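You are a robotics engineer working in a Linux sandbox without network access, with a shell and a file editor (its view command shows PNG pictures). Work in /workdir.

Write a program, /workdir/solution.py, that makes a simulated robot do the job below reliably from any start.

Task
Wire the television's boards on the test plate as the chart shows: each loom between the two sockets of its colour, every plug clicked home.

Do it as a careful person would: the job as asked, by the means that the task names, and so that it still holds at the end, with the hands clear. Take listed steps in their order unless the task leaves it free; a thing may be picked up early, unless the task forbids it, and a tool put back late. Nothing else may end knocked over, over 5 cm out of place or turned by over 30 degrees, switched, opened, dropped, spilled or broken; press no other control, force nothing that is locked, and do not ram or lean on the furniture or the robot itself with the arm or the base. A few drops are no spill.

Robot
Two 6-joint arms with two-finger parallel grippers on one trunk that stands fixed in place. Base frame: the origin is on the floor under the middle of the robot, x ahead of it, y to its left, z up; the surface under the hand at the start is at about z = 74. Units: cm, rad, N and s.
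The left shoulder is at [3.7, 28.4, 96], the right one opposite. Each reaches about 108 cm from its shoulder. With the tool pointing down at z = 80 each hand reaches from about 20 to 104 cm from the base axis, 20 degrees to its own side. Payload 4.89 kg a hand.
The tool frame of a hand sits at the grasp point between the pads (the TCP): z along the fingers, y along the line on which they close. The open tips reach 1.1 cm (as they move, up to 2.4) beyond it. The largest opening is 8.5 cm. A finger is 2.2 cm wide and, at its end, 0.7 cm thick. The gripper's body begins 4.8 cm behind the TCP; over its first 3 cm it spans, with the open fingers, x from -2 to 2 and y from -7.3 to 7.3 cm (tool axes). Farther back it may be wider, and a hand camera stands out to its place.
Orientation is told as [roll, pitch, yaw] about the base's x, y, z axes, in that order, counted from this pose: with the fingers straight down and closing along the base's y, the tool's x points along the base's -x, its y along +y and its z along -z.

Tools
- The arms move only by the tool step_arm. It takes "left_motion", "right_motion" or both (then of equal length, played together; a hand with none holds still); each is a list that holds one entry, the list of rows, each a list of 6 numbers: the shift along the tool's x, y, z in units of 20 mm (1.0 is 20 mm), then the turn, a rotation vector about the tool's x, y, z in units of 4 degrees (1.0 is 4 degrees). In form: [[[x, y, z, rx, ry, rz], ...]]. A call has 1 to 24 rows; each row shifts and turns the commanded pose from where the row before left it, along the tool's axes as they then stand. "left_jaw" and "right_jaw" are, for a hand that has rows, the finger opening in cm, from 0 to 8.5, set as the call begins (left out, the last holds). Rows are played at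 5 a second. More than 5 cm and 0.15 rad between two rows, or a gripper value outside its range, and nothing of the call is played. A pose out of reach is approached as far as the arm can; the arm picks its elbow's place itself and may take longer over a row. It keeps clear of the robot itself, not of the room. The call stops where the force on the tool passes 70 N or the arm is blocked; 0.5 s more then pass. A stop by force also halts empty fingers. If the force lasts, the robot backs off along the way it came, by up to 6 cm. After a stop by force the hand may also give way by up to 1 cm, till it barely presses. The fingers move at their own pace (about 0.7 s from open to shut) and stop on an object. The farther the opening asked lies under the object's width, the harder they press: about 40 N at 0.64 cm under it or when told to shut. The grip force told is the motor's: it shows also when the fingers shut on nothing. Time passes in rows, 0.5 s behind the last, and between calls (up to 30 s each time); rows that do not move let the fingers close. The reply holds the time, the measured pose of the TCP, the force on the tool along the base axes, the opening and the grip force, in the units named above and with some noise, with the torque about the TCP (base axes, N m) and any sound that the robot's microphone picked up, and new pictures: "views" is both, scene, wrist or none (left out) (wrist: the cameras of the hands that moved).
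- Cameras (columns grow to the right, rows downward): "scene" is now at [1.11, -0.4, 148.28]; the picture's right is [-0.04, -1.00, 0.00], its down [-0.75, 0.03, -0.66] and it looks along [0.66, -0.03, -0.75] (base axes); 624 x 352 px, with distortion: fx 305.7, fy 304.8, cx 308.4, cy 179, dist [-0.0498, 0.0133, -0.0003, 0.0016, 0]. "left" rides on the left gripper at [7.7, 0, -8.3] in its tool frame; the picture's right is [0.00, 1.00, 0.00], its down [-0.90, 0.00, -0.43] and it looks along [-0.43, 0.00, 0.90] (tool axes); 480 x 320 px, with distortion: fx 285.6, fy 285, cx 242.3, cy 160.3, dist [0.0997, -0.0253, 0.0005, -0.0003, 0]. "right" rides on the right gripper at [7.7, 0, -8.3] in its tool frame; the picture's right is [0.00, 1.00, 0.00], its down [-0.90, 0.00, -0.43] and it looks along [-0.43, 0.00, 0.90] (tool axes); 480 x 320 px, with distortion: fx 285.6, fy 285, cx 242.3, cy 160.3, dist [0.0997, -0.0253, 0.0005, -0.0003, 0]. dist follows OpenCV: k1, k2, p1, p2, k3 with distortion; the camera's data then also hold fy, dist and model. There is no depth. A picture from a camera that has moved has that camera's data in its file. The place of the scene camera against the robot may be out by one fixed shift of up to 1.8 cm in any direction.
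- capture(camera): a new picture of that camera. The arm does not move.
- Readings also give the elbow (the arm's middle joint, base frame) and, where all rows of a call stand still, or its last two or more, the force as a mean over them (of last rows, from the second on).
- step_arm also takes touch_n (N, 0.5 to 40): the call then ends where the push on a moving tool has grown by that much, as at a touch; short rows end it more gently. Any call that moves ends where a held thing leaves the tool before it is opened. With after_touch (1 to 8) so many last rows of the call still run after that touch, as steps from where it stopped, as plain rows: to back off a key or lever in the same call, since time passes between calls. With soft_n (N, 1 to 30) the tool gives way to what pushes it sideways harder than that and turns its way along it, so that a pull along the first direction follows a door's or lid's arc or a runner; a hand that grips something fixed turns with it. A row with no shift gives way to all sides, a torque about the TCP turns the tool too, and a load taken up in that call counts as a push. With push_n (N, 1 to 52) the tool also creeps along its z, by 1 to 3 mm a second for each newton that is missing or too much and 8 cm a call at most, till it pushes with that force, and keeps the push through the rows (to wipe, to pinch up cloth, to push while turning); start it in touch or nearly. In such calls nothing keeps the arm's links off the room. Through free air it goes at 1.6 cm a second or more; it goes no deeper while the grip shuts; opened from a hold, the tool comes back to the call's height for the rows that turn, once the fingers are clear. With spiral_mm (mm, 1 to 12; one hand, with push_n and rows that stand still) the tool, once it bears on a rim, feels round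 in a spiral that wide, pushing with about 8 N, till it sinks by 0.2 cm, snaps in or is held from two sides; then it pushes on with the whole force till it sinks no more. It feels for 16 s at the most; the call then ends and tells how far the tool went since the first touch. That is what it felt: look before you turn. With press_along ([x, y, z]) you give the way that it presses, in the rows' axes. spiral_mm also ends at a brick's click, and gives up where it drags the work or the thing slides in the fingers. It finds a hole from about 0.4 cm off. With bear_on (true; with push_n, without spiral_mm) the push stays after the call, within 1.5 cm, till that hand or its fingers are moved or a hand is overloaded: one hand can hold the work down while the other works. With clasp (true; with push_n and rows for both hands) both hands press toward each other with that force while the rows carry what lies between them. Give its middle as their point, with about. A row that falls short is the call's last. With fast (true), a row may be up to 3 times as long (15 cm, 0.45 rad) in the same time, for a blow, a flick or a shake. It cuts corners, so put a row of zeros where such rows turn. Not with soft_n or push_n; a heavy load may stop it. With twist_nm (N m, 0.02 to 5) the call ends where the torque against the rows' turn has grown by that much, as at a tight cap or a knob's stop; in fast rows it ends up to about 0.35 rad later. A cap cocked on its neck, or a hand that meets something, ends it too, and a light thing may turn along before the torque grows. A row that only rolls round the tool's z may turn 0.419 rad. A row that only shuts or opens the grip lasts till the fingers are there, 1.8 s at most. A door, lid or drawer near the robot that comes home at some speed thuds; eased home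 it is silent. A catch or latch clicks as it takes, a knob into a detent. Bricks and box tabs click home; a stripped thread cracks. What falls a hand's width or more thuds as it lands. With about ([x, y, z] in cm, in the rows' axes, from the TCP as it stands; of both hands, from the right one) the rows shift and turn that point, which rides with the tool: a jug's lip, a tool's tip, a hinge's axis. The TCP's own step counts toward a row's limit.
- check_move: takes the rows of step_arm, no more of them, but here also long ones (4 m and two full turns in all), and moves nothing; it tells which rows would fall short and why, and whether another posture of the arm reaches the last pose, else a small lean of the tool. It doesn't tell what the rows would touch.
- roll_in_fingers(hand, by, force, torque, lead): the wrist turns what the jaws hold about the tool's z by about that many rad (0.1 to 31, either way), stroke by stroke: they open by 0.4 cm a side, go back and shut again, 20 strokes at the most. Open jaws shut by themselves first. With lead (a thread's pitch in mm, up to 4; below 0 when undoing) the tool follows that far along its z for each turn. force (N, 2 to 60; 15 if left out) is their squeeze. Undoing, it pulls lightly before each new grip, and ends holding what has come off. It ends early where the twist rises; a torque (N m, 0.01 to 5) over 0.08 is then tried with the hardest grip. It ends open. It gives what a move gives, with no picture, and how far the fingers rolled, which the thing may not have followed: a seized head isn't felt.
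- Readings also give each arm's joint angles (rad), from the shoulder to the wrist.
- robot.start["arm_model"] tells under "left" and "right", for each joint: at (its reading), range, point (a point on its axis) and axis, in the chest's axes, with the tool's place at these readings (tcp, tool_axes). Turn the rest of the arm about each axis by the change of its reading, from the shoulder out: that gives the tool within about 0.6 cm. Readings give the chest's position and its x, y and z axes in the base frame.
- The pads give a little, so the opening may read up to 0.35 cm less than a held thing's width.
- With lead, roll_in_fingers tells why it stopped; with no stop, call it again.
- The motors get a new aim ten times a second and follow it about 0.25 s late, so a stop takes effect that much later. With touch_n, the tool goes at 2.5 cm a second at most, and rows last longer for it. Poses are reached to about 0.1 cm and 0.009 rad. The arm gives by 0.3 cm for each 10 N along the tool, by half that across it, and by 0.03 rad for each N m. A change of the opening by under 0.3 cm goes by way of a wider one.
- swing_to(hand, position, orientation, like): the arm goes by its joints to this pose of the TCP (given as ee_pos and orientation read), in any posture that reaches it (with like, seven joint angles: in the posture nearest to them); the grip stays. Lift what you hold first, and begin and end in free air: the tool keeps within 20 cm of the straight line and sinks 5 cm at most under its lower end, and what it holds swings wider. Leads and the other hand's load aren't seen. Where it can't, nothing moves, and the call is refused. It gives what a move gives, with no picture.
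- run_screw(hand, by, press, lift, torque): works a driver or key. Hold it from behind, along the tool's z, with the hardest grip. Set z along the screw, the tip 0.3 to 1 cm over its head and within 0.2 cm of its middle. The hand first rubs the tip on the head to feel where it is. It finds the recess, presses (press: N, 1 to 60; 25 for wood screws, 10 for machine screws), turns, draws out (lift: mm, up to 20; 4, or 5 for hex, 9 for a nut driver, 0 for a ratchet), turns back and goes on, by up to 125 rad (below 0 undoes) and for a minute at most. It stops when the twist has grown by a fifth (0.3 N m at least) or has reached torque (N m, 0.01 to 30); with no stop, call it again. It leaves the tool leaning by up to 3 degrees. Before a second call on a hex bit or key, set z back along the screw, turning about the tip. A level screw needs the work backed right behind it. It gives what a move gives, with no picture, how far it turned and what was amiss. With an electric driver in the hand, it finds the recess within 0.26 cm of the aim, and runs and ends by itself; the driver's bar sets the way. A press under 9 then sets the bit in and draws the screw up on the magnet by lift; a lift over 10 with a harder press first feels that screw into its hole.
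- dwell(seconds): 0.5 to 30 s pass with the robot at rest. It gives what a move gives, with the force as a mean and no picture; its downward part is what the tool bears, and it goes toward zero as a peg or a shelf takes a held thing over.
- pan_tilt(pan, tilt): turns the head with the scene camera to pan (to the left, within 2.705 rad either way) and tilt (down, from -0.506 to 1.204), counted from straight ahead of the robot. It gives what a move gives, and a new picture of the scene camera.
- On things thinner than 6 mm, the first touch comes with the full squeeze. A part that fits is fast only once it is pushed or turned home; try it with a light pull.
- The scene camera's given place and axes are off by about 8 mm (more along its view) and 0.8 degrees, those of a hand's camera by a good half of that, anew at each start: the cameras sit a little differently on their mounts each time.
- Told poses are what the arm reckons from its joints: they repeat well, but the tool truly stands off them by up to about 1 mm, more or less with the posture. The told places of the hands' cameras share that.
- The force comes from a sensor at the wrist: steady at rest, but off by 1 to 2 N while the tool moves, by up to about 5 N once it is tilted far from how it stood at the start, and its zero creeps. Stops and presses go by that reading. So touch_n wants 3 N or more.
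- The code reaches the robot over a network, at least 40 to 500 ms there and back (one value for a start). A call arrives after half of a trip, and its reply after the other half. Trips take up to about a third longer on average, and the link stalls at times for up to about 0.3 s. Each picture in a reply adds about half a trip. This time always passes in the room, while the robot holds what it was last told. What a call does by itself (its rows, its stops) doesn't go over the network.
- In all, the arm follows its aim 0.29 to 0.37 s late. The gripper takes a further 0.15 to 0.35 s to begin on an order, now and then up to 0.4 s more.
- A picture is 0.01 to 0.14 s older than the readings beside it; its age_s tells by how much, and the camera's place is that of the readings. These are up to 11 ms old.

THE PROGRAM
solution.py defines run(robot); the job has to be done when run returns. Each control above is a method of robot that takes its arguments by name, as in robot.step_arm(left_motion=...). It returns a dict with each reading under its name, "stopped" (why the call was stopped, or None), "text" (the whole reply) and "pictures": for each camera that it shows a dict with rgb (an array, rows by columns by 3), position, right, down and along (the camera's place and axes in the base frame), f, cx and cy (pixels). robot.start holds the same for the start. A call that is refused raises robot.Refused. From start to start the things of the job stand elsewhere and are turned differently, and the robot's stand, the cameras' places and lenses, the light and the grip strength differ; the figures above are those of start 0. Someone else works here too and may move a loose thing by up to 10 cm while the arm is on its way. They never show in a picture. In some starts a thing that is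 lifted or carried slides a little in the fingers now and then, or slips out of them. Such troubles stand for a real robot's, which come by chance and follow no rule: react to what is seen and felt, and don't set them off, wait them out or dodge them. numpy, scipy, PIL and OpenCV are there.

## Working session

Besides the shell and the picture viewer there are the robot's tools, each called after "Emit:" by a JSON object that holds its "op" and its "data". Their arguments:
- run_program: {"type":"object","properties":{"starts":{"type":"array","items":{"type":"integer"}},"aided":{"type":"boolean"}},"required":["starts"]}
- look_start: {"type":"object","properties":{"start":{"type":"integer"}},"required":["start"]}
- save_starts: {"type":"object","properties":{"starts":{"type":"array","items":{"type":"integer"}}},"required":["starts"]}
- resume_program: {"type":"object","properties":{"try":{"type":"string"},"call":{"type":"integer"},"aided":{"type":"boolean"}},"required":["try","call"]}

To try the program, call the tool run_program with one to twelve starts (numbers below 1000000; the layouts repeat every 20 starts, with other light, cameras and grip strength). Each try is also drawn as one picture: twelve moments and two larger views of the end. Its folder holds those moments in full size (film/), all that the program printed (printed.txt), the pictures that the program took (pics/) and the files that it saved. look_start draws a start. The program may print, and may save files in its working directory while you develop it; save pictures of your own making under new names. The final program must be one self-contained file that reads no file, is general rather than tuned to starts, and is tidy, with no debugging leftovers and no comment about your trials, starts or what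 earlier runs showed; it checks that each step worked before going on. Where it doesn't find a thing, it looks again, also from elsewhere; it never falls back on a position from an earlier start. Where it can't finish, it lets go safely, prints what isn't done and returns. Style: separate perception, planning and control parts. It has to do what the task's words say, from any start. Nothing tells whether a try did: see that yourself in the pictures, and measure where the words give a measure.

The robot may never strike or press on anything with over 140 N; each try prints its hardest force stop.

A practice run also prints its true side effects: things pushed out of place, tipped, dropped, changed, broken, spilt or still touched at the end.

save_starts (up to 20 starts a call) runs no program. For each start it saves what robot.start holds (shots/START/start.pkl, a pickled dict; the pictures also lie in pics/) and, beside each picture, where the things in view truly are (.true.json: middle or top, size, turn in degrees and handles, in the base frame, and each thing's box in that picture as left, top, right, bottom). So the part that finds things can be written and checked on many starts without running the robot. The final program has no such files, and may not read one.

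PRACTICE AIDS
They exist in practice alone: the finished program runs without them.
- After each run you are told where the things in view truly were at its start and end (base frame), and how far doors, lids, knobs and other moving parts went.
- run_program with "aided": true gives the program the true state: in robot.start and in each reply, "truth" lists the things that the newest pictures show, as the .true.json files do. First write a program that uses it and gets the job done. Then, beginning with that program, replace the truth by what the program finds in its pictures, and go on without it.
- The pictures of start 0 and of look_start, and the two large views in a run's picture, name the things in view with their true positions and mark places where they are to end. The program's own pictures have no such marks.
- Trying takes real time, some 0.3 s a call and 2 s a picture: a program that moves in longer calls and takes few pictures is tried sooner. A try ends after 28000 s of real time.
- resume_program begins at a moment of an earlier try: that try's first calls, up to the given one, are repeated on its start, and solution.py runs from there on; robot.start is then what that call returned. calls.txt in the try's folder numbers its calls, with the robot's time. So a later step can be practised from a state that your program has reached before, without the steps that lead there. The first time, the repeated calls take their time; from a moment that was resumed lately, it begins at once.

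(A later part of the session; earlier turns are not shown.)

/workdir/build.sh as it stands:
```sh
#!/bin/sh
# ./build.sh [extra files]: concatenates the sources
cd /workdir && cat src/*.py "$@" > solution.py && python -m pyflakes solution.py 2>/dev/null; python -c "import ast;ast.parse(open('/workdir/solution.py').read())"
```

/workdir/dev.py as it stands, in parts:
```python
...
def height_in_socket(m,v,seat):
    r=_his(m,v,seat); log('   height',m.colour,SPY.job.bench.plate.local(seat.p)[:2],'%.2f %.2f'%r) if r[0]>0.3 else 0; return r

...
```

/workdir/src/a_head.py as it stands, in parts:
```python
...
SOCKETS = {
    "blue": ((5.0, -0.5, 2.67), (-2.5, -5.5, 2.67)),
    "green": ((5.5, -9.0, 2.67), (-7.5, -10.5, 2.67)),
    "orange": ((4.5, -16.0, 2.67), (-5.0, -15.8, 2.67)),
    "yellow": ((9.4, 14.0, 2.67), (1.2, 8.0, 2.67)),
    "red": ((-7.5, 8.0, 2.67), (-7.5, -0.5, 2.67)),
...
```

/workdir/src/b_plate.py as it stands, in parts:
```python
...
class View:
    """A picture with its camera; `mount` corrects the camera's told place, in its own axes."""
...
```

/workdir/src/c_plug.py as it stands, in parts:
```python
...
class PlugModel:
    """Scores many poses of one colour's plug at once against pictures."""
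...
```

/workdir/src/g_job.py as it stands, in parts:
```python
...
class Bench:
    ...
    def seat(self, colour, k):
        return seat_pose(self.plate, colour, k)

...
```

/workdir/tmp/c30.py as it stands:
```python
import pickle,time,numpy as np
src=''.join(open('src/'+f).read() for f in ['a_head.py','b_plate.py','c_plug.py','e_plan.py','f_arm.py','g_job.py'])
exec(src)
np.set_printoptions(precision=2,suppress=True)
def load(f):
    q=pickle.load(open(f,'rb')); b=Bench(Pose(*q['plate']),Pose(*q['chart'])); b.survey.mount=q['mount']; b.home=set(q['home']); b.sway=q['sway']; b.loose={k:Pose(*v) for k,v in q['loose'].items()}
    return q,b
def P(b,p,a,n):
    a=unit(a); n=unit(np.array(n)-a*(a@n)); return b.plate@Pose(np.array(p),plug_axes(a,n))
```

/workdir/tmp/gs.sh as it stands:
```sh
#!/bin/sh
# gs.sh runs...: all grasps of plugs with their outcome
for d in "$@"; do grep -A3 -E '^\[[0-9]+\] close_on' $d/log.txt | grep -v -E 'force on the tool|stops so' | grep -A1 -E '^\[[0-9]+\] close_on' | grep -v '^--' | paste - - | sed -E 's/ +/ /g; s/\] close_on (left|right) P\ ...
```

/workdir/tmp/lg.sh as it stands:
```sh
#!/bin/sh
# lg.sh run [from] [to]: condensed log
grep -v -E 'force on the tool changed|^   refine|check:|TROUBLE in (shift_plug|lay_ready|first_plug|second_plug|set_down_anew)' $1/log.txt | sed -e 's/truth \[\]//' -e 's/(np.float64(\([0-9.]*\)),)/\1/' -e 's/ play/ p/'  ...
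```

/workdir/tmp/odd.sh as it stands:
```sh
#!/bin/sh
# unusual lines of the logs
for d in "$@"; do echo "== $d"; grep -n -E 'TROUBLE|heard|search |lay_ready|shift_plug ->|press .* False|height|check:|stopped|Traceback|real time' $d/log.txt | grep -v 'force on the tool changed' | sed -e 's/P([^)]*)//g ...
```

Emit:
{"op": "run_program", "data": {"starts": [62,64,65,66,67,68,69,70,72,78,80,98]}}

```text
start 62: the program ran to its end; ended at 498 s after 259 calls; force stops 0; side effects: none; picture: runs/063_start62/film.png
truly, at the start (base frame, cm): red loom middle [53.5, 41.5, 74.3]; red plug middle [55.5, 33.1, 74.5], turned -47.0 degrees; red plug middle [59.5, 35.4, 74.5], turned -109.0 degrees; yellow loom middle [77.6, 41.1, 74.3]; yellow plug middle [73.3, 33.7, 74.5], turned 44.0 degrees; yellow plug middle [77.8, 32.6, 74.5], turned 92.0 degrees; blue loom middle [72.9, -21.6, 74.3]; blue plug middle [71.1, -13.2, 74.5], turned 80.0 degrees; blue plug middle [75.7, -13.4, 74.5], turned 99.0 degrees; green loom middle [52.3, -18.6, 74.3]; green plug middle [51.9, -10.0, 74.5], turned -85.0 degrees; green plug middle [56.4, -11.1, 74.5], turned -117.0 degrees; orange loom middle [85.2, -26.0, 74.3]; orange plug middle [81.7, -18.1, 74.5], turned 20.0 degrees; orange plug middle [86.3, -17.5, 74.5], turned -107.0 degrees
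truly, at the end (base frame, cm): red loom middle [66.6, 12.2, 85.3]; red plug middle [66.0, 17.0, 77.3], turned -180.0 degrees; red plug middle [66.0, 8.5, 77.2], turned 179.0 degrees; yellow loom middle [78.2, 21.5, 84.6]; yellow plug middle [74.7, 17.0, 77.3], turned -180.0 degrees; yellow plug middle [82.9, 23.0, 77.3], turned -180.0 degrees; blue loom middle [74.3, 8.0, 84.5]; blue plug middle [78.5, 8.5, 77.2], turned -180.0 degrees; blue plug middle [71.0, 3.5, 77.3], turned -179.0 degrees; green loom middle [72.8, -2.2, 84.7]; green plug middle [66.0, -1.5, 77.3], turned 180.0 degrees; green plug middle [79.0, 0.0, 77.3], turned 180.0 degrees; orange loom middle [73.6, -8.6, 84.8]; orange plug middle [68.5, -6.8, 77.2], turned -179.0 degrees; orange plug middle [78.0, -7.0, 77.2], turned -180.0 degrees
All five looms are wired.

start 64: the program ran to its end; ended at 556 s after 275 calls; force stops 0; side effects: none; picture: runs/063_start64/film.png
truly, at the start (base frame, cm): red loom middle [50.8, 38.1, 74.3]; red plug middle [50.4, 29.5, 74.5], turned -63.0 degrees; red plug middle [54.9, 30.5, 74.5], turned -126.0 degrees; yellow loom middle [68.3, 35.6, 74.3]; yellow plug middle [67.2, 27.1, 74.5], turned 66.0 degrees; yellow plug middle [71.7, 27.7, 74.5], turned 114.0 degrees; blue loom middle [63.1, -30.2, 74.3]; blue plug middle [60.8, -21.9, 74.5], turned 83.0 degrees; blue plug middle [65.4, -22.0, 74.5], turned 102.0 degrees; green loom middle [45.6, -27.0, 74.3]; green plug middle [44.3, -18.5, 74.5], turned -79.0 degrees; green plug middle [48.9, -19.1, 74.5], turned -111.0 degrees; orange loom middle [72.3, -29.9, 74.3]; orange plug middle [71.0, -21.4, 74.5], turned 5.0 degrees; orange plug middle [75.6, -22.0, 74.5],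 turned -122.0 degrees; screen cloth middle [75.9, 57.8, 75.3], its own corners [[64.1, 47.4, 74.1], [85.2, 47.4, 74.1], [86.9, 67.1, 74.4], [65.1, 67.6, 74.2]], 43% lying open
truly, at the end (base frame, cm): red loom middle [56.4, 7.2, 85.3]; red plug middle [56.0, 12.0, 77.2], turned -179.0 degrees; red plug middle [56.0, 3.5, 77.3], turned 180.0 degrees; yellow loom middle [68.1, 16.6, 84.5]; yellow plug middle [64.7, 12.0, 77.3], turned -180.0 degrees; yellow plug middle [72.9, 18.0, 77.2], turned -179.0 degrees; blue loom middle [64.1, 3.1, 84.5]; blue plug middle [68.5, 3.5, 77.3], turned 180.0 degrees; blue plug middle [61.0, -1.5, 77.3], turned -179.0 degrees; green loom middle [63.0, -7.3, 84.6]; green plug middle [56.0, -6.5, 77.3], turned -180.0 degrees; green plug middle [69.0, -5.0, 77.3], turned 180.0 degrees; orange loom middle [63.5, -13.7, 84.8]; orange plug middle [58.5, -11.8, 77.3], turned -180.0 degrees; orange plug middle [68.0, -12.0, 77.2], turned -179.0 degrees; screen cloth middle [75.9, 57.8, 75.3], its own corners [[64.1, 47.4, 74.1], [85.2, 47.4, 74.1], [86.9, 67.1, 74.4], [65.1, 67.6, 74.2]], 43% lying open
yellow: the left arm was stopped: what it held has slipped
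All five looms are wired.

start 65: the program ran to its end; ended at 562 s after 260 calls; force stops 0; side effects: none; picture: runs/063_start65/film.png
truly, at the start (base frame, cm): red loom middle [54.1, 38.7, 74.3]; red plug middle [50.5, 30.9, 74.5], turned -85.0 degrees; red plug middle [55.0, 30.2, 74.5], turned -148.0 degrees; yellow loom middle [62.1, 34.5, 74.3]; yellow plug middle [59.1, 26.5, 74.5], turned 53.0 degrees; yellow plug middle [63.7, 26.1, 74.5], turned 101.0 degrees; blue loom middle [61.9, -29.6, 74.3]; blue plug middle [60.3, -21.2, 74.5], turned 79.0 degrees; blue plug middle [64.9, -21.5, 74.5], turned 97.0 degrees; green loom middle [47.3, -23.6, 74.3]; green plug middle [40.5, -18.4, 74.5], turned -35.0 degrees; green plug middle [44.1, -15.6, 74.5], turned -66.0 degrees; orange loom middle [75.7, -26.3, 74.3]; orange plug middle [73.6, -18.0, 74.5], turned 9.0 degrees; orange plug middle [78.2, -18.1, 74.5], turned -118.0 degrees; wiring chart middle [89.0, 10.8, 87.3], turned -88.0 degrees
truly, at the end (base frame, cm): red loom middle [56.5, 7.3, 85.3]; red plug middle [56.0, 12.0, 77.2], turned -179.0 degrees; red plug middle [56.0, 3.5, 77.2], turned 179.0 degrees; yellow loom middle [68.3, 16.6, 84.6]; yellow plug middle [64.7, 12.0, 77.3], turned -178.0 degrees; yellow plug middle [72.9, 18.0, 77.2], turned 179.0 degrees; blue loom middle [64.3, 3.2, 84.4]; blue plug middle [68.5, 3.5, 77.2], turned 179.0 degrees; blue plug middle [61.0, -1.5, 77.3], turned -180.0 degrees; green loom middle [62.9, -7.2, 84.7]; green plug middle [56.0, -6.5, 77.3], turned 179.0 degrees; green plug middle [69.0, -5.0, 77.3], turned 178.0 degrees; orange loom middle [63.6, -13.6, 84.8]; orange plug middle [58.5, -11.8, 77.2], turned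 -179.0 degrees; orange plug middle [68.0, -12.0, 77.2], turned -179.0 degrees; screen cloth middle [75.9, 57.8, 75.3], its own corners [[64.1, 47.4, 74.1], [85.2, 47.4, 74.1], [86.9, 67.1, 74.4], [65.1, 67.6, 74.2]], 43% lying open
All five looms are wired.

start 66: the program ran to its end; ended at 632 s after 324 calls; force stops 0; side effects: none; picture: runs/063_start66/film.png
truly, at the start (base frame, cm): red loom middle [53.0, 30.4, 74.3]; red plug middle [51.0, 22.0, 74.5], turned -74.0 degrees; red plug middle [55.6, 22.2, 74.5], turned -136.0 degrees; yellow loom middle [77.3, 32.1, 74.3]; yellow plug middle [72.4, 25.0, 74.5], turned 39.0 degrees; yellow plug middle [76.8, 23.5, 74.5], turned 87.0 degrees; blue loom middle [66.6, -31.9, 74.3]; blue plug middle [64.4, -23.6, 74.5], turned 82.0 degrees; blue plug middle [69.0, -23.6, 74.5], turned 101.0 degrees; green loom middle [49.0, -25.6, 74.3]; green plug middle [48.6, -17.0, 74.5], turned -85.0 degrees; green plug middle [53.1, -18.0, 74.5], turned -117.0 degrees; orange loom middle [83.0, -34.5, 74.3]; orange plug middle [80.5, -26.3, 74.5], turned 12.0 degrees; orange plug middle [85.2, -26.2, 74.5], turned -115.0 degrees
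truly, at the end (base frame, cm): red loom middle [61.4, 2.3, 85.4]; red plug middle [61.0, 7.0, 77.2], turned -179.0 degrees; red plug middle [61.0, -1.5, 77.3], turned -180.0 degrees; yellow loom middle [73.4, 11.5, 84.6]; yellow plug middle [69.7, 7.0, 77.3], turned -179.0 degrees; yellow plug middle [77.9, 13.0, 77.2], turned -180.0 degrees; blue loom middle [69.3, -2.0, 84.5]; blue plug middle [73.5, -1.5, 77.3], turned 179.0 degrees; blue plug middle [66.0, -6.5, 77.3], turned -179.0 degrees; green loom middle [67.9, -12.3, 84.6]; green plug middle [61.0, -11.5, 77.2], turned 179.0 degrees; green plug middle [74.0, -10.0, 77.2], turned 179.0 degrees; orange loom middle [68.5, -18.6, 84.8]; orange plug middle [63.5, -16.8, 77.2], turned -179.0 degrees; orange plug middle [73.0, -17.0, 77.2], turned -179.0 degrees; screen cloth middle [80.9, 52.8, 75.3], its own corners [[69.1, 42.4, 74.1], [90.2, 42.4, 74.1], [91.9, 62.1, 74.4], [70.1, 62.6, 74.2]], 43% lying open
blue: the right arm was stopped: what it held has slipped
red: the left arm was stopped: what it held has slipped
All five looms are wired.

start 67: the program ran to its end; ended at 686 s after 298 calls; force stops 0; side effects: none; picture: runs/063_start67/film.png
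truly, at the start (base frame, cm): red loom middle [62.4, 31.9, 74.3]; red plug middle [61.9, 23.4, 74.5], turned -63.0 degrees; red plug middle [66.4, 24.4, 74.5], turned -126.0 degrees; yellow loom middle [80.8, 31.2, 74.3]; yellow plug middle [76.4, 23.9, 74.5], turned 43.0 degrees; yellow plug middle [80.8, 22.6, 74.5], turned 91.0 degrees; blue loom middle [80.0, -35.5, 74.3]; blue plug middle [75.3, -28.4, 74.5], turned 102.0 degrees; blue plug middle [79.6, -26.9, 74.5], turned 120.0 degrees; green loom middle [63.5, -21.9, 74.3]; green plug middle [57.5, -15.8, 74.5], turned -43.0 degrees; green plug middle [61.5, -13.6, 74.5], turned -75.0 degrees; orange loom middle [91.9, -33.6, 74.3]; orange plug middle [92.6, -25.0, 74.5], turned -9.0 degrees; orange plug middle [96.9, -26.6, 74.5], turned -136.0 degrees; screen cloth middle [90.9, 52.8, 75.3], its own corners [[79.1, 42.4, 74.1], [100.2, 42.4, 74.1], [101.9, 62.1, 74.4], [80.1, 62.6, 74.2]], 43% lying open
truly, at the end (base frame, cm): red loom middle [72.1, 2.3, 85.3]; red plug middle [71.0, 7.0, 77.2], turned -179.0 degrees; red plug middle [71.1, -1.5, 77.3], turned -180.0 degrees; yellow loom middle [83.0, 11.5, 84.6]; yellow plug middle [79.7, 7.0, 77.2], turned 179.0 degrees; yellow plug middle [87.8, 13.0, 77.3], turned 180.0 degrees; blue loom middle [79.2, -2.0, 84.5]; blue plug middle [83.5, -1.5, 77.3], turned -179.0 degrees; blue plug middle [76.0, -6.5, 77.3], turned -179.0 degrees; green loom middle [77.9, -12.2, 84.6]; green plug middle [71.0, -11.5, 77.3], turned -179.0 degrees; green plug middle [84.0, -10.0, 77.3], turned 179.0 degrees; orange loom middle [78.7, -18.6, 84.8]; orange plug middle [73.5, -16.8, 77.3], turned -180.0 degrees; orange plug middle [83.0, -17.0, 77.3], turned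 180.0 degrees
All five looms are wired.

start 68: the program ran to its end; ended at 605 s after 339 calls; force stops 0; side effects: none; picture: runs/063_start68/film.png
truly, at the start (base frame, cm): red loom middle [41.2, 37.2, 74.3]; red plug middle [42.2, 28.6, 74.5], turned -53.0 degrees; red plug middle [46.5, 30.4, 74.5], turned -116.0 degrees; yellow loom middle [68.8, 37.4, 74.3]; yellow plug middle [63.3, 30.8, 74.5], turned 34.0 degrees; yellow plug middle [67.5, 28.9, 74.5], turned 82.0 degrees; blue loom middle [57.3, -29.9, 74.3]; blue plug middle [57.1, -21.3, 74.5], turned 69.0 degrees; blue plug middle [61.5, -22.5, 74.5], turned 88.0 degrees; green loom middle [34.6, -22.2, 74.3]; green plug middle [36.5, -13.8, 74.5], turned -99.0 degrees; green plug middle [40.5, -16.0, 74.5], turned -131.0 degrees; orange loom middle [70.9, -28.4, 74.3]; orange plug middle [66.5, -21.0, 74.5], turned 27.0 degrees; orange plug middle [70.9, -19.8, 74.5], turned -100.0 degrees; wiring chart middle [85.1, 14.2, 87.3], turned -96.0 degrees
truly, at the end (base frame, cm): red loom middle [51.4, 7.2, 85.3]; red plug middle [51.0, 12.0, 77.3], turned -179.0 degrees; red plug middle [51.0, 3.5, 77.3], turned 180.0 degrees; yellow loom middle [63.2, 16.4, 84.6]; yellow plug middle [59.7, 12.0, 77.2], turned -179.0 degrees; yellow plug middle [67.9, 18.0, 77.3], turned -179.0 degrees; blue loom middle [59.2, 3.0, 84.5]; blue plug middle [63.5, 3.5, 77.3], turned 180.0 degrees; blue plug middle [56.0, -1.5, 77.3], turned -179.0 degrees; green loom middle [57.9, -7.3, 84.6]; green plug middle [51.0, -6.5, 77.2], turned -178.0 degrees; green plug middle [64.0, -5.0, 77.3], turned 180.0 degrees; orange loom middle [58.6, -13.6, 84.9]; orange plug middle [53.5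, -11.8, 77.2], turned -179.0 degrees; orange plug middle [63.0, -12.0, 77.2], turned 180.0 degrees; screen cloth middle [70.9, 57.8, 75.3], its own corners [[59.1, 47.4, 74.1], [80.2, 47.4, 74.1], [81.9, 67.1, 74.4], [60.1, 67.6, 74.2]], 43% lying open
orange: the right arm was stopped: what it held has slipped
red: the left arm was stopped: what it held has slipped
All five looms are wired.

start 69: the program ran to its end; ended at 525 s after 261 calls; force stops 0; side effects: none; picture: runs/063_start69/film.png
truly, at the start (base frame, cm): red loom middle [52.3, 23.1, 74.3]; red plug middle [45.3, 18.2, 74.5], turned -116.0 degrees; red plug middle [48.8, 15.2, 74.5], turned -178.0 degrees; yellow loom middle [65.1, 27.8, 74.3]; yellow plug middle [65.2, 19.2, 74.5], turned 74.0 degrees; yellow plug middle [69.6, 20.5, 74.5], turned 122.0 degrees; blue loom middle [66.8, -38.2, 74.3]; blue plug middle [62.6, -30.8, 74.5], turned 98.0 degrees; blue plug middle [67.0, -29.6, 74.5], turned 116.0 degrees; green loom middle [48.3, -36.9, 74.3]; green plug middle [49.1, -28.4, 74.5], turned -92.0 degrees; green plug middle [53.4, -30.0, 74.5], turned -124.0 degrees; orange loom middle [78.8, -37.0, 74.3]; orange plug middle [76.3, -28.8, 74.5], turned 13.0 degrees; orange plug middle [80.9, -28.6, 74.5], turned -114.0 degrees; wiring chart middle [91.0, -3.4, 87.3], turned -89.0 degrees
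truly, at the end (base frame, cm): red loom middle [56.5, -2.7, 85.3]; red plug middle [56.0, 2.0, 77.2], turned -179.0 degrees; red plug middle [56.0, -6.5, 77.2], turned -179.0 degrees; yellow loom middle [68.0, 6.6, 84.6]; yellow plug middle [64.7, 2.0, 77.3], turned -178.0 degrees; yellow plug middle [72.8, 8.0, 77.3], turned 179.0 degrees; blue loom middle [64.3, -7.2, 84.6]; blue plug middle [68.5, -6.5, 77.3], turned 180.0 degrees; blue plug middle [61.0, -11.5, 77.2], turned -179.0 degrees; green loom middle [63.0, -17.4, 84.6]; green plug middle [56.0, -16.5, 77.3], turned -180.0 degrees; green plug middle [69.0, -15.0, 77.2], turned 180.0 degrees; orange loom middle [63.6, -23.5, 84.9]; orange plug middle [58.5, -21.8, 77.2], turned -180.0 degrees; orange plug middle [68.0, -22.0, 77.2], turned -180.0 degrees; screen cloth middle [75.9, 47.8, 75.3], its own corners [[64.1, 37.4, 74.1], [85.2, 37.4, 74.1], [86.9, 57.1, 74.4], [65.1, 57.6, 74.2]], 43% lying open
All five looms are wired.

start 70: the program ran to its end; ended at 490 s after 258 calls; force stops 0; side effects: none; picture: runs/063_start70/film.png
truly, at the start (base frame, cm): red loom middle [44.7, 17.5, 74.3]; red plug middle [47.1, 9.2, 74.5], turned -44.0 degrees; red plug middle [51.0, 11.6, 74.5], turned -107.0 degrees; yellow loom middle [86.9, 29.9, 74.3]; yellow plug middle [83.3, 22.1, 74.5], turned 49.0 degrees; yellow plug middle [87.8, 21.3, 74.5], turned 97.0 degrees; blue loom middle [67.2, -34.2, 74.3]; blue plug middle [66.6, -25.6, 74.5], turned 72.0 degrees; blue plug middle [71.1, -26.5, 74.5], turned 91.0 degrees; green loom middle [48.1, -27.8, 74.3]; green plug middle [50.2, -19.5, 74.5], turned -101.0 degrees; green plug middle [54.2, -21.8, 74.5], turned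 -133.0 degrees; orange loom middle [74.3, -33.1, 74.3]; orange plug middle [76.2, -24.8, 74.5], turned -17.0 degrees; orange plug middle [80.3, -26.9, 74.5], turned -144.0 degrees
truly, at the end (base frame, cm): red loom middle [61.7, 2.3, 85.3]; red plug middle [61.0, 7.0, 77.3], turned -180.0 degrees; red plug middle [61.0, -1.5, 77.3], turned -179.0 degrees; yellow loom middle [73.5, 11.0, 84.8]; yellow plug middle [69.7, 7.0, 77.2], turned -179.0 degrees; yellow plug middle [77.9, 13.0, 77.2], turned -180.0 degrees; blue loom middle [69.2, -2.0, 84.5]; blue plug middle [73.5, -1.5, 77.2], turned 180.0 degrees; blue plug middle [66.0, -6.5, 77.2], turned -179.0 degrees; green loom middle [67.9, -12.3, 84.6]; green plug middle [61.0, -11.5, 77.3], turned -179.0 degrees; green plug middle [74.0, -10.0, 77.3], turned 180.0 degrees; orange loom middle [68.6, -18.7, 84.8]; orange plug middle [63.5, -16.8, 77.2], turned -179.0 degrees; orange plug middle [73.0, -17.0, 77.2], turned 180.0 degrees
All five looms are wired.

start 72: the program ran to its end; ended at 595 s after 293 calls; force stops 0; side effects: none; picture: runs/063_start72/film.png
truly, at the start (base frame, cm): red loom middle [57.5, 41.3, 74.3]; red plug middle [54.2, 33.3, 74.5], turned -83.0 degrees; red plug middle [58.8, 32.8, 74.5], turned -146.0 degrees; yellow loom middle [81.6, 41.7, 74.3]; yellow plug middle [80.2, 33.2, 74.5], turned 64.0 degrees; yellow plug middle [84.8, 33.7, 74.5], turned 112.0 degrees; blue loom middle [67.2, -27.1, 74.3]; blue plug middle [65.0, -18.8, 74.5], turned 83.0 degrees; blue plug middle [69.6, -18.9, 74.5], turned 102.0 degrees; green loom middle [53.5, -25.7, 74.3]; green plug middle [55.5, -17.4, 74.5], turned -100.0 degrees; green plug middle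 [59.5, -19.6, 74.5], turned -132.0 degrees; orange loom middle [78.4, -26.9, 74.3]; orange plug middle [77.4, -18.4, 74.5], turned 3.0 degrees; orange plug middle [81.9, -19.1, 74.5], turned -124.0 degrees; wiring chart middle [94.0, 5.5, 87.3], turned -93.0 degrees
truly, at the end (base frame, cm): red loom middle [61.4, 12.2, 85.4]; red plug middle [61.0, 17.0, 77.3], turned -179.0 degrees; red plug middle [61.0, 8.4, 77.3], turned -179.0 degrees; yellow loom middle [73.3, 21.4, 84.6]; yellow plug middle [69.7, 17.0, 77.2], turned -180.0 degrees; yellow plug middle [77.9, 23.0, 77.3], turned 178.0 degrees; blue loom middle [69.1, 8.0, 84.5]; blue plug middle [73.5, 8.5, 77.3], turned 180.0 degrees; blue plug middle [66.0, 3.5, 77.3], turned 179.0 degrees; green loom middle [67.9, -2.3, 84.6]; green plug middle [61.0, -1.5, 77.2], turned -179.0 degrees; green plug middle [74.0, 0.0, 77.3], turned 177.0 degrees; orange loom middle [68.5, -8.6, 84.9]; orange plug middle [63.5, -6.8, 77.2], turned 180.0 degrees; orange plug middle [73.0, -7.0, 77.3], turned 178.0 degrees
All five looms are wired.

start 78: the program ran to its end; ended at 700 s after 332 calls; force stops 0; side effects: none; picture: runs/063_start78/film.png
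truly, at the start (base frame, cm): red loom middle [57.3, 38.0, 74.3]; red plug middle [53.5, 30.3, 74.5], turned 65.0 degrees; red plug middle [57.2, 29.8, 74.5], turned -58.0 degrees; yellow loom middle [67.6, 36.1, 74.3]; yellow plug middle [69.6, 28.2, 74.5], turned -79.0 degrees; yellow plug middle [74.0, 29.7, 74.5], turned 129.0 degrees; blue loom middle [70.5, -32.4, 74.4]; blue plug middle [70.1, -23.9, 74.6], turned 76.0 degrees; blue plug middle [73.0, -24.5, 74.5], turned 76.0 degrees; green loom middle [64.8, -28.6, 74.5]; green plug middle [58.0, -22.9, 74.5], turned 54.0 degrees; green plug middle [62.1, -20.8, 74.5], turned 34.0 degrees; orange loom middle [84.1, -26.7, 74.3]; orange plug middle [78.0, -20.7, 74.5], turned 41.0 degrees; orange plug middle [81.9, -18.4, 74.5], turned -86.0 degrees
truly, at the end (base frame, cm): red loom middle [61.6, 7.2, 85.3]; red plug middle [61.0, 12.0, 77.3], turned -179.0 degrees; red plug middle [61.0, 3.5, 77.3], turned -180.0 degrees; yellow loom middle [73.2, 16.7, 84.5]; yellow plug middle [69.7, 12.0, 77.3], turned -178.0 degrees; yellow plug middle [77.9, 18.0, 77.2], turned -179.0 degrees; blue loom middle [69.2, 3.1, 84.4]; blue plug middle [73.5, 3.5, 77.2], turned -179.0 degrees; blue plug middle [66.0, -1.5, 77.2], turned -179.0 degrees; green loom middle [68.0, -7.2, 84.6]; green plug middle [61.0, -6.5, 77.3], turned -179.0 degrees; green plug middle [74.0, -5.0, 77.2], turned 180.0 degrees; orange loom middle [68.6, -13.6, 84.8]; orange plug middle [63.5, -11.8, 77.2], turned 179.0 degrees; orange plug middle [73.0, -12.0, 77.2], turned 179.0 degrees
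All five looms are wired.

start 80: the program ran to its end; ended at 614 s after 311 calls; force stops 0; side effects: none; picture: runs/063_start80/film.png
truly, at the start (base frame, cm): red loom middle [61.7, 23.3, 74.3]; red plug middle [61.9, 14.7, 74.5], turned -59.0 degrees; red plug middle [66.3, 16.0, 74.5], turned -121.0 degrees; yellow loom middle [75.0, 21.7, 74.3]; yellow plug middle [74.2, 13.1, 74.5], turned 69.0 degrees; yellow plug middle [78.7, 13.9, 74.5], turned 116.0 degrees; blue loom middle [70.9, -42.6, 74.3]; blue plug middle [68.6, -34.3, 74.5], turned 84.0 degrees; blue plug middle [73.2, -34.3, 74.5], turned 102.0 degrees; green loom middle [60.2, -30.0, 75.0]; green plug middle [53.9, -24.5, 74.5], turned 149.0 degrees; green plug middle [57.7, -21.9, 74.5], turned 164.0 degrees; orange loom middle [86.3, -47.6, 74.3]; orange plug middle [82.0, -40.2, 74.5], turned 26.0 degrees; orange plug middle [86.4, -39.0, 74.5], turned -101.0 degrees
truly, at the end (base frame, cm): red loom middle [66.5, -7.8, 85.3]; red plug middle [66.0, -3.0, 77.2], turned -179.0 degrees; red plug middle [66.0, -11.5, 77.2], turned 180.0 degrees; yellow loom middle [78.2, 1.6, 84.5]; yellow plug middle [74.7, -3.0, 77.2], turned -178.0 degrees; yellow plug middle [82.9, 3.0, 77.3], turned -179.0 degrees; blue loom middle [74.2, -12.0, 84.5]; blue plug middle [78.5, -11.5, 77.2], turned 179.0 degrees; blue plug middle [71.0, -16.5, 77.2], turned -180.0 degrees; green loom middle [72.0, -19.9, 84.8]; green plug middle [66.0, -21.5, 77.2], turned 0.0 degrees; green plug middle [79.0, -20.0, 77.2], turned -180.0 degrees; orange loom middle [73.5, -28.6, 84.8]; orange plug middle [68.5, -26.8, 77.2], turned -179.0 degrees; orange plug middle [78.0, -27.0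, 77.3], turned 180.0 degrees
green: the second plug is no longer where it was
All five looms are wired.

start 98: the program ran to its end; ended at 787 s after 331 calls; force stops 0; side effects: none; picture: runs/063_start98/film.png
truly, at the start (base frame, cm): red loom middle [57.3, 38.0, 74.3]; red plug middle [53.5, 30.3, 74.5], turned 65.0 degrees; red plug middle [57.2, 29.8, 74.5], turned -58.0 degrees; yellow loom middle [67.6, 36.1, 74.3]; yellow plug middle [69.6, 28.2, 74.5], turned -79.0 degrees; yellow plug middle [74.0, 29.7, 74.5], turned 129.0 degrees; blue loom middle [70.5, -32.4, 74.4]; blue plug middle [70.1, -23.9, 74.6], turned 76.0 degrees; blue plug middle [73.0, -24.5, 74.5], turned 76.0 degrees; green loom middle [64.8, -28.6, 74.5]; green plug middle [58.0, -22.9, 74.5], turned 54.0 degrees; green plug middle [62.1, -20.8, 74.5], turned 34.0 degrees; orange loom middle [84.1, -26.7, 74.3]; orange plug middle [78.0, -20.7, 74.5], turned 41.0 degrees; orange plug middle [81.9, -18.4, 74.5], turned -86.0 degrees
truly, at the end (base frame, cm): red loom middle [61.4, 7.2, 85.3]; red plug middle [61.0, 12.0, 77.2], turned -179.0 degrees; red plug middle [61.0, 3.5, 77.2], turned -179.0 degrees; yellow loom middle [73.3, 16.7, 84.5]; yellow plug middle [69.7, 12.0, 77.2], turned 180.0 degrees; yellow plug middle [77.9, 18.0, 77.2], turned 180.0 degrees; blue loom middle [69.2, 3.2, 84.4]; blue plug middle [73.5, 3.5, 77.3], turned -179.0 degrees; blue plug middle [66.0, -1.5, 77.2], turned -179.0 degrees; green loom middle [67.9, -7.2, 84.6]; green plug middle [61.0, -6.5, 77.2], turned -179.0 degrees; green plug middle [74.0, -5.0, 77.3], turned 178.0 degrees; orange loom middle [68.6, -13.6, 84.8]; orange plug middle [63.5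, -11.8, 77.2], turned -180.0 degrees; orange plug middle [73.0, -12.0, 77.2], turned 178.0 degrees
All five looms are wired.
```

```bash
cd /workdir && for s in 64 66 68; do echo == $s; grep -n -B3 -A12 'TROUBLE in .*slipped' runs/063_start$s/log.txt | grep -v -E 'refine|force on the tool|untangle|stops so far' | sed -e 's/truth \[\]//' | cut -c1-175; done | head -90
```

```text
== 64
71-[167] close_on left P([8.20 23.68 0.50] a[0.13 -0.99 0] n[0 0 1.00]) G(slant55 at[0.40 0 0.04] play0.65 c0.12)
72-   opening 1.79 off [0 0.04 0.02]
73-      [171] ['stopped in row 22 (left hand): the held thing left the tool; the commanded pose is now the measured one']
74:   TROUBLE in first_plug the left arm was stopped: what it held has slipped
75-[171] let_go
76-[173] first_plug yellow
79-   plan_first P([8.34 23.85 0.50] a[0.12 -0.99 0] n[0 0 1.00]) twin [0 4.77 0.24] (0, 8.5) swing 0 top 23
80-   plan_first P([8.26 23.92 0.50] a[0.12 -0.99 0] n[0 0 1.00]) twin [0 4.78 0.24] (0, 8.5) swing 0 top 23
81-[182] close_on left P([8.26 23.92 0.50] a[0.12 -0.99 0] n[0 0 1.00]) G(slant55 at[0.40 0 0.04] play0.65 c0.12)
82-   opening 1.79 off [-0.02 0.04 0.02]
83-[189] plug_in left yellow 0 G(slant55 at[0.40 0 0.04] play0.65 c0.12)
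85-   press (4,) True went [-0.20 -0.05 -1.07] force [1.70 -1.00 0.30] opening 1.79
86-[195] second_plug yellow
== 66
7-   plan_first P([-4.14 -22.54 0.50] a[0.03 1.00 0] n[0 0 1.00]) twin [0 4.60 0.05] (0.7, 8.3) swing 0 top 24
8-[32] close_on right P([-4.14 -22.54 0.50] a[0.03 1.00 0] n[0 0 1.00]) G(slant55 at[0.48 0 -0.60] play0.65 c0.34)
9-   opening 2.81 off [-0.14 -0.07 0.03]
10:   TROUBLE in first_plug the right arm was stopped: what it held has slipped
11-[36] let_go
12-[38] first_plug blue
15-   plan_first P([-5.43 -22.77 0.50] a[0.03 1.00 0] n[0 0 1.00]) twin [0 5.69 0.28] (0.7, 8.3) swing 0 top 23
16-   plan_first P([-5.35 -22.84 0.50] a[0.03 1.00 0] n[0 0 1.00]) twin [0 5.67 0.24] (0.7, 8.3) swing 0 top 23
17-[47] close_on right P([-5.35 -22.84 0.50] a[0.03 1.00 0] n[0 0 1.00]) G(slant55 at[0.40 0 0.04] play0.65 c0.12)
18-   opening 2.81 off [-0.13 -0.06 0.07]
19-[54] plug_in right blue 0 G(slant55 at[0.40 0 0.04] play0.65 c0.12)
21-   press (4,) True went [-0.15 0.03 -1.10] force [-1.90 -3.80 2.90] opening 2.81
22-[60] second_plug blue
--
115-   plan_first P([-17.52 23.07 0.50] a[0.05 -1.00 0] n[0 0 1.00]) twin [0 -4.62 0.04] (-0.3, -9.0) swing 0 top 23
116-[259] close_on left P([-17.52 23.07 0.50] a[0.05 -1.00 0] n[0 0 1.00]) G(slant55 at[0.40 0 -0.16] play0.50 c0.21)
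117-   opening 2.39 off [0.01 0 0.01]
118:   TROUBLE in first_plug the left arm was stopped: what it held has slipped
119-[263] let_go
120-[265] first_plug red
123-   plan_first P([-17.71 23.95 0.50] a[-0.05 -1.00 0] n[0 0 1.00]) twin [0 -4.86 0.49] (-0.3, -9.0) swing 0 top 23
124-   plan_first P([-17.65 24.10 0.50] a[-0.06 -1.00 0] n[0 0 1.00]) twin [0 -4.87 0.45] (-0.3, -9.0) swing 0 top 23
125-[274] close_on left P([-17.65 24.10 0.50] a[-0.06 -1.00 0] n[0 0 1.00]) G(slant55 at[0.40 0 0.04] play0.50 c0.17)
126-   opening 2.39 off [0.12 0 0]
127-[281] plug_in left red 0 G(slant55 at[0.40 0 0.04] play0.50 c0.17)
129-   press (4,) True went [-0.19 -0.03 -1.00] force [-1.50 -1.40 1.30] opening 2.39
130-[287] second_plug red
== 68
81-[167] close_on right P([12.36 -23.78 0.50] a[-0.26 0.97 0] n[0 0 1.00]) G(slant55 at[0.40 0 0.04] play0.50 c0.17)
82-   opening 2.07 off [0.04 -0.04 0.08]
83-      [171] ['stopped in row 22 (right hand): the held thing left the tool; the commanded pose is now the measured one']
84:   TROUBLE in first_plug the right arm was stopped: what it held has slipped
85-[171] let_go
86-[173] first_plug orange
89-   plan_first P([12.65 -24.54 0.50] a[-0.18 0.98 0] n[0 0 1.00]) twin [0 -4.75 0.36] (0, -8.8) swing 0 top 23
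90-   plan_first P([12.61 -24.59 0.50] a[-0.18 0.98 0] n[0 0 1.00]) twin [0 -4.78 0.33] (0, -8.8) swing 0 top 23
91-[182] close_on right P([12.61 -24.59 0.50] a[-0.18 0.98 0] n[0 0 1.00]) G(slant55 at[0.40 0 0.04] play0.65 c0.12)
92-   opening 2.07 off [-0.04 -0.09 0.06]
93-[189] plug_in right orange 0 G(slant55 at[0.40 0 0.04] play0.65 c0.12)
95-   press (4,) True went [-0.20 0.05 -0.95] force [-2.70 -0.10 0.40] opening 2.07
96-   way_out 3 [-2.24 -8.00 0.66] tool z [0.61 0 -0.79]
--
141-[295] close_on left P([-7.14 -1.29 3.98] a[0.05 -0.05 -1.00] n[-1.00 -0.08 -0.05]) G(slant62 at[0.25 0 0.01] play0.65 c0.06)
142-   opening 2.41 off [0.02 0.01 -0.08]
143:   TROUBLE in second_plug the left arm was stopped: what it held has slipped
144-[299] let_go
145-   way_out 2 [-5.21 -0.01 2.61] tool z [0.47 0 -0.88]
146-[302] second_plug red
147-[302] look_closely left red [51.35 2.71 77.92]
148-   look_closely -> [P([-6.92 -1.69 4.06] a[0 -0.16 -0.99] n[-0.99 -0.12 0.02]) [. .]]
150-[312] close_on left P([-6.90 -1.69 4.05] a[0.03 -0.16 -0.99] n[-0.99 -0.11 -0.01]) G(slant62 at[0.25 0 0.01] play0.65 c0.06)
151-   opening 2.41 off [0.09 0.07 -0.06]
152-[316] plug_in left red 1 G(slant62 at[0.25 0 0.01] play0.65 c0.06)
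154-   press (4,) True went [0.03 -0.02 -0.98] force [-0.40 1.80 1.30] opening 2.41
155-   way_out 2 [-5.27 0.04 2.48] tool z [0.49 0 -0.87]
```

```bash
cd /workdir && W=170 tmp/lg.sh runs/063_start80 | sed -n '/second_plug green/,/first_plug orange/p' | head -30; W=120 tmp/odd.sh runs/063_start78 runs/063_start98 runs/063_start67 runs/063_start72 runs/063_start68 | grep -v 'check:' | head -40; tmp/gs.sh runs/063_* | awk '{print $NF, $0}' | grep -E 'c0\.[3-9]|c1\.' | cut -c1-150 | head -20; grep -h 'press' runs/063_*/log.txt | awk '{print $2,$3}' | sort | uniq -c
```

```text
[91] second_plug green
[91] look_closely right green [78.99 -33.23 75.32]
   look_closely -> [P([4.43 -21.94 1.54] a[0.24 -0.48 -0.84] n[-0.88 0.27 -0.40]) [. .]]
[100] let_go
[100] second_plug green
[100] look_closely right green [77.92 -32.97 75.51]
   look_closely -> [P([9.62 -23.61 0.90] a[0.65 -0.53 -0.55] n[-0.43 0.34 -0.84]) [. . .]]
[113] close_on right P([9.63 -23.57 0.89] a[0.65 -0.53 -0.54] n[0.43 -0.34 0.84]) G(slant62 at[0.25 0 0.01] p0.65 c0.06)
   opening 1.51 off [0.04 -0.03 -0.06]
[118] plug_in right green 1 G(slant62 at[0.25 0 0.01] p0.65 c0.06)
   press (4,) True went [-0.16 0.04 -0.95] force [-0.40 1.40 3.10] opening 1.48
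   way_out 2 [-5.32 -0.06 2.37] tool z [0.51 0.01 -0.86]
[125] first_plug orange
== runs/063_start78
10:   shift_plug -> 
40:[90] lay_ready right blue [ ] [0.70 8.30]
47:   shift_plug -> 
72:[152] lay_ready right orange [ ] [0 -8.80]
79:   shift_plug -> 
85:   shift_plug -> 
149:   height green [-7.50 -10.50] 0.35 0.39
152:real time 1001 s
== runs/063_start98
10:   shift_plug -> 
39:[90] lay_ready right blue [ ] [0.70 8.30]
45:   shift_plug -> 
69:[151] lay_ready right orange [ ] [0 -8.80]
76:   shift_plug -> 
82:   shift_plug -> 
147:real time 1128 s
== runs/063_start67
49:[114] lay_ready right orange [ ] [0 -8.80]
58:   shift_plug -> 
65:   shift_plug -> 
128:   height red [-7.50 -0.50] 0.55 0.48
131:real time 1018 s
== runs/063_start72
47:[113] lay_ready right orange [ ] [0 -8.80]
53:   shift_plug -> 
59:   shift_plug -> 
124:real time 852 s
== runs/063_start68
32:[74] lay_ready right green [ ] [0 -13.20]
46:   shift_plug -> 
54:   shift_plug -> 
83:      [171] ['stopped in row 22 (right hand): the held thing left the tool; the commanded pose is now the measured on
84:   TROUBLE in first_plug the right arm was stopped: what it held has slipped
143:   TROUBLE in second_plug the left arm was stopped: what it held has slipped
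159:real time 911 s
0.03] 63_start62 [32][-2.53 -22.17 0.50] a[0.07 1.00 0]  slant55 at[0.48 0 -0.60] play0.65 c0.34  opening 2.80 off [-0.02 -0.01 0.03]
-0.02] 63_start64 [32][-2.65 -25.99 0.50] a[0.02 1.00 0]  slant55 at[0.48 0 -0.60] play0.65 c0.34  opening 2.80 off [0.01 -0.01 -0.02]
-0.06] 63_start65 [32][-3.31 -25.17 0.50] a[0.09 1.00 0]  slant55 at[0.48 0 -0.60] play0.65 c0.34  opening 2.79 off [-0.02 0.04 -0.06]
0.03] 63_start66 [32][-4.14 -22.54 0.50] a[0.03 1.00 0]  slant55 at[0.48 0 -0.60] play0.65 c0.34  opening 2.81 off [-0.14 -0.07 0.03]
-0.09] 63_start66 [185][3.91 26.03 0.50] a[-0.34 -0.94 0]  slant0 at[-0.40 0 -2.75] play0.55 c0.61  opening 0.30 off [0.08 0.12 -0.09]
-0.11] 63_start66 [200][8.20 24.41 0.50] a[-0.24 -0.97 0]  slant0 at[-0.40 0 -2.75] play0.55 c0.61  opening 0.30 off [0.05 0.14 -0.11]
0.06] 63_start67 [32][-3.28 -27.40 0.50] a[-0.31 0.95 0]  slant55 at[0.48 0 -0.60] play0.65 c0.34  opening 2.79 off [-0.04 0.11 0.06]
0.06] 63_start67 [127][14.09 -24.02 0.50] a[0.36 0.93 0]  slant0 at[-0.40 0 -2.75] play0.55 c0.61  opening 0.36 off [0.12 -0.06 0.06]
0.08] 63_start67 [142][17.28 -27.72 0.50] a[0.15 0.99 0]  slant0 at[-0.40 0 -2.75] play0.55 c0.61  opening 0.36 off [0.02 -0.05 0.08]
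-0.02] 63_start68 [32][-1.49 -25.34 0.50] a[0.25 0.97 0]  slant55 at[0.48 0 -0.60] play0.65 c0.34  opening 2.80 off [-0.18 -0.01 -0.02]
-0.01] 63_start68 [90][-18.00 -19.95 0.50] a[0.45 0.89 0]  slant0 at[-0.40 0 -2.75] play0.55 c0.61  opening 0.31 off [0.03 0 -0.01]
0.01] 63_start68 [106][-22.00 -18.02 0.50] a[0.19 0.98 0]  slant0 at[-0.40 0 -2.75] play0.55 c0.61  opening 0.31 off [0.04 0.04 0.01]
-0.03] 63_start69 [32][-0.99 -24.73 0.50] a[-0.24 0.97 0]  slant55 at[0.48 0 -0.60] play0.65 c0.34  opening 2.81 off [-0.01 -0.01 -0.03]
0.10] 63_start70 [32][-1.98 -24.69 0.50] a[0.19 0.98 0]  slant55 at[0.48 0 -0.60] play0.65 c0.34  opening 2.80 off [-0.09 0.07 0.10]
0.02] 63_start72 [32][-3.52 -27.80 0.50] a[0.02 1.00 0]  slant55 at[0.48 0 -0.60] play0.65 c0.34  opening 2.79 off [0.01 -0.09 0.02]
-0.13] 63_start72 [55][5.88 7.91 1.89] a[0.15 -0.01 -0.99]  slant55 at[0.25 0 -0.77] play0.65 c0.34  opening 2.79 off [0.02 0 -0.13]
-0.01] 63_start72 [122][8.83 -27.46 0.50] a[0.15 0.99 0]  slant0 at[-0.40 0 -2.75] play0.55 c0.61  opening 0.36 off [0.04 0.02 -0.01]
-0.02] 63_start72 [137][13.36 -28.19 0.50] a[0.15 0.99 0]  slant0 at[-0.40 0 -2.75] play0.55 c0.61  opening 0.33 off [0.04 0.02 -0.02]
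0.05] 63_start78 [34][1.60 -28.02 0.59] a[0.27 0.95 -0.12]  slant20 at[-0.52 0 -2.68] play0.60 c0.46  opening 0.32 off [-0.23 0.11 0.05]
0.08] 63_start78 [99][-5.94 -29.07 0.50] a[-0.49 0.87 0]  slant0 at[-0.40 0 -2.75] play0.55 c0.61  opening 0.32 off [0.07 -0.10 0.08]
    120 (4,) True
```

```bash
cd /workdir && cat > tmp/c51.py <<'E'
exec(open('tmp/c30.py').read())
import glob
M={c:PlugModel(c) for c in SOCKETS}; rows=[]
for d in sorted(glob.glob('runs/05[49]_*')+glob.glob('runs/063_*')):
    fs=sorted(glob.glob(d+'/p*_inspect.pkl'))[-4:]
    per={}
    for f in fs:
        q,b=load(f); v=View(q,q['mount'][q['cam']]); side=1 if q['cam']=='left' else -1
        for c,k in b.home:
            if SOCKETS[c][0][1]*side>0: per.setdefault((c,k),[]).append(height_in_socket(M[c],v,b.seat(c,k)))
    for key,hs in per.items(): rows.append((d[5:],key,np.array(hs)))
print(len(rows),'max of min height',sorted(round(r[2][:,0].min(),2) for r in rows)[-8:])
print('best score percentiles',np.percentile([r[2][:,1].max() for r in rows],[0,5,25,50]))
for r in rows:
    if r[2][:,0].max()>0.25: print(r[0],r[1],r[2].round(2).tolist())
E
python3 tmp/c51.py
```

```text
240 max of min height [np.float64(-0.0), np.float64(0.05), np.float64(0.1), np.float64(0.1), np.float64(0.1), np.float64(0.1), np.float64(0.1), np.float64(0.1)]
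best score percentiles [0.37 0.39 0.44 0.46]
054_start41 ('green', 1) [[0.3, 0.38], [-0.2, 0.39]]
054_start46 ('green', 1) [[0.3, 0.38], [-0.2, 0.39]]
059_start44 ('yellow', 1) [[-0.15, 0.49], [0.95, 0.33]]
059_start58 ('green', 1) [[0.35, 0.38], [-0.2, 0.39]]
063_start67 ('red', 1) [[0.1, 0.35], [0.55, 0.48]]
063_start67 ('green', 1) [[0.3, 0.39], [-0.2, 0.39]]
063_start78 ('green', 1) [[0.35, 0.39], [-0.2, 0.4]]
```

```bash
cd /workdir && ./build.sh && cmp solution.py final_v6.py && echo same && wc -l solution.py && tail -22 solution.py
```

```text
same
1842 solution.py
                queue.append(colour)
            if not queue or any("pop" in sound for arm in self.arms.values() for sound in arm.heard):
                self.attempt(self.inspect)
                queue = [colour for colour in self.unwired() if colour not in queue] + queue
            if not queue:
                return

    def stand_back(self):
        self.let_go()
        for arm in self.arms.values():
            with contextlib.suppress(Trouble):
                self.park(arm)


def run(robot):
    job = Job(robot)
    try:
        job.attempt(job.do)
    finally:
        job.stand_back()
        unwired = job.unwired()
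        print("Not done, the looms: " + ", ".join(unwired) if unwired else "All five looms are wired.")
```

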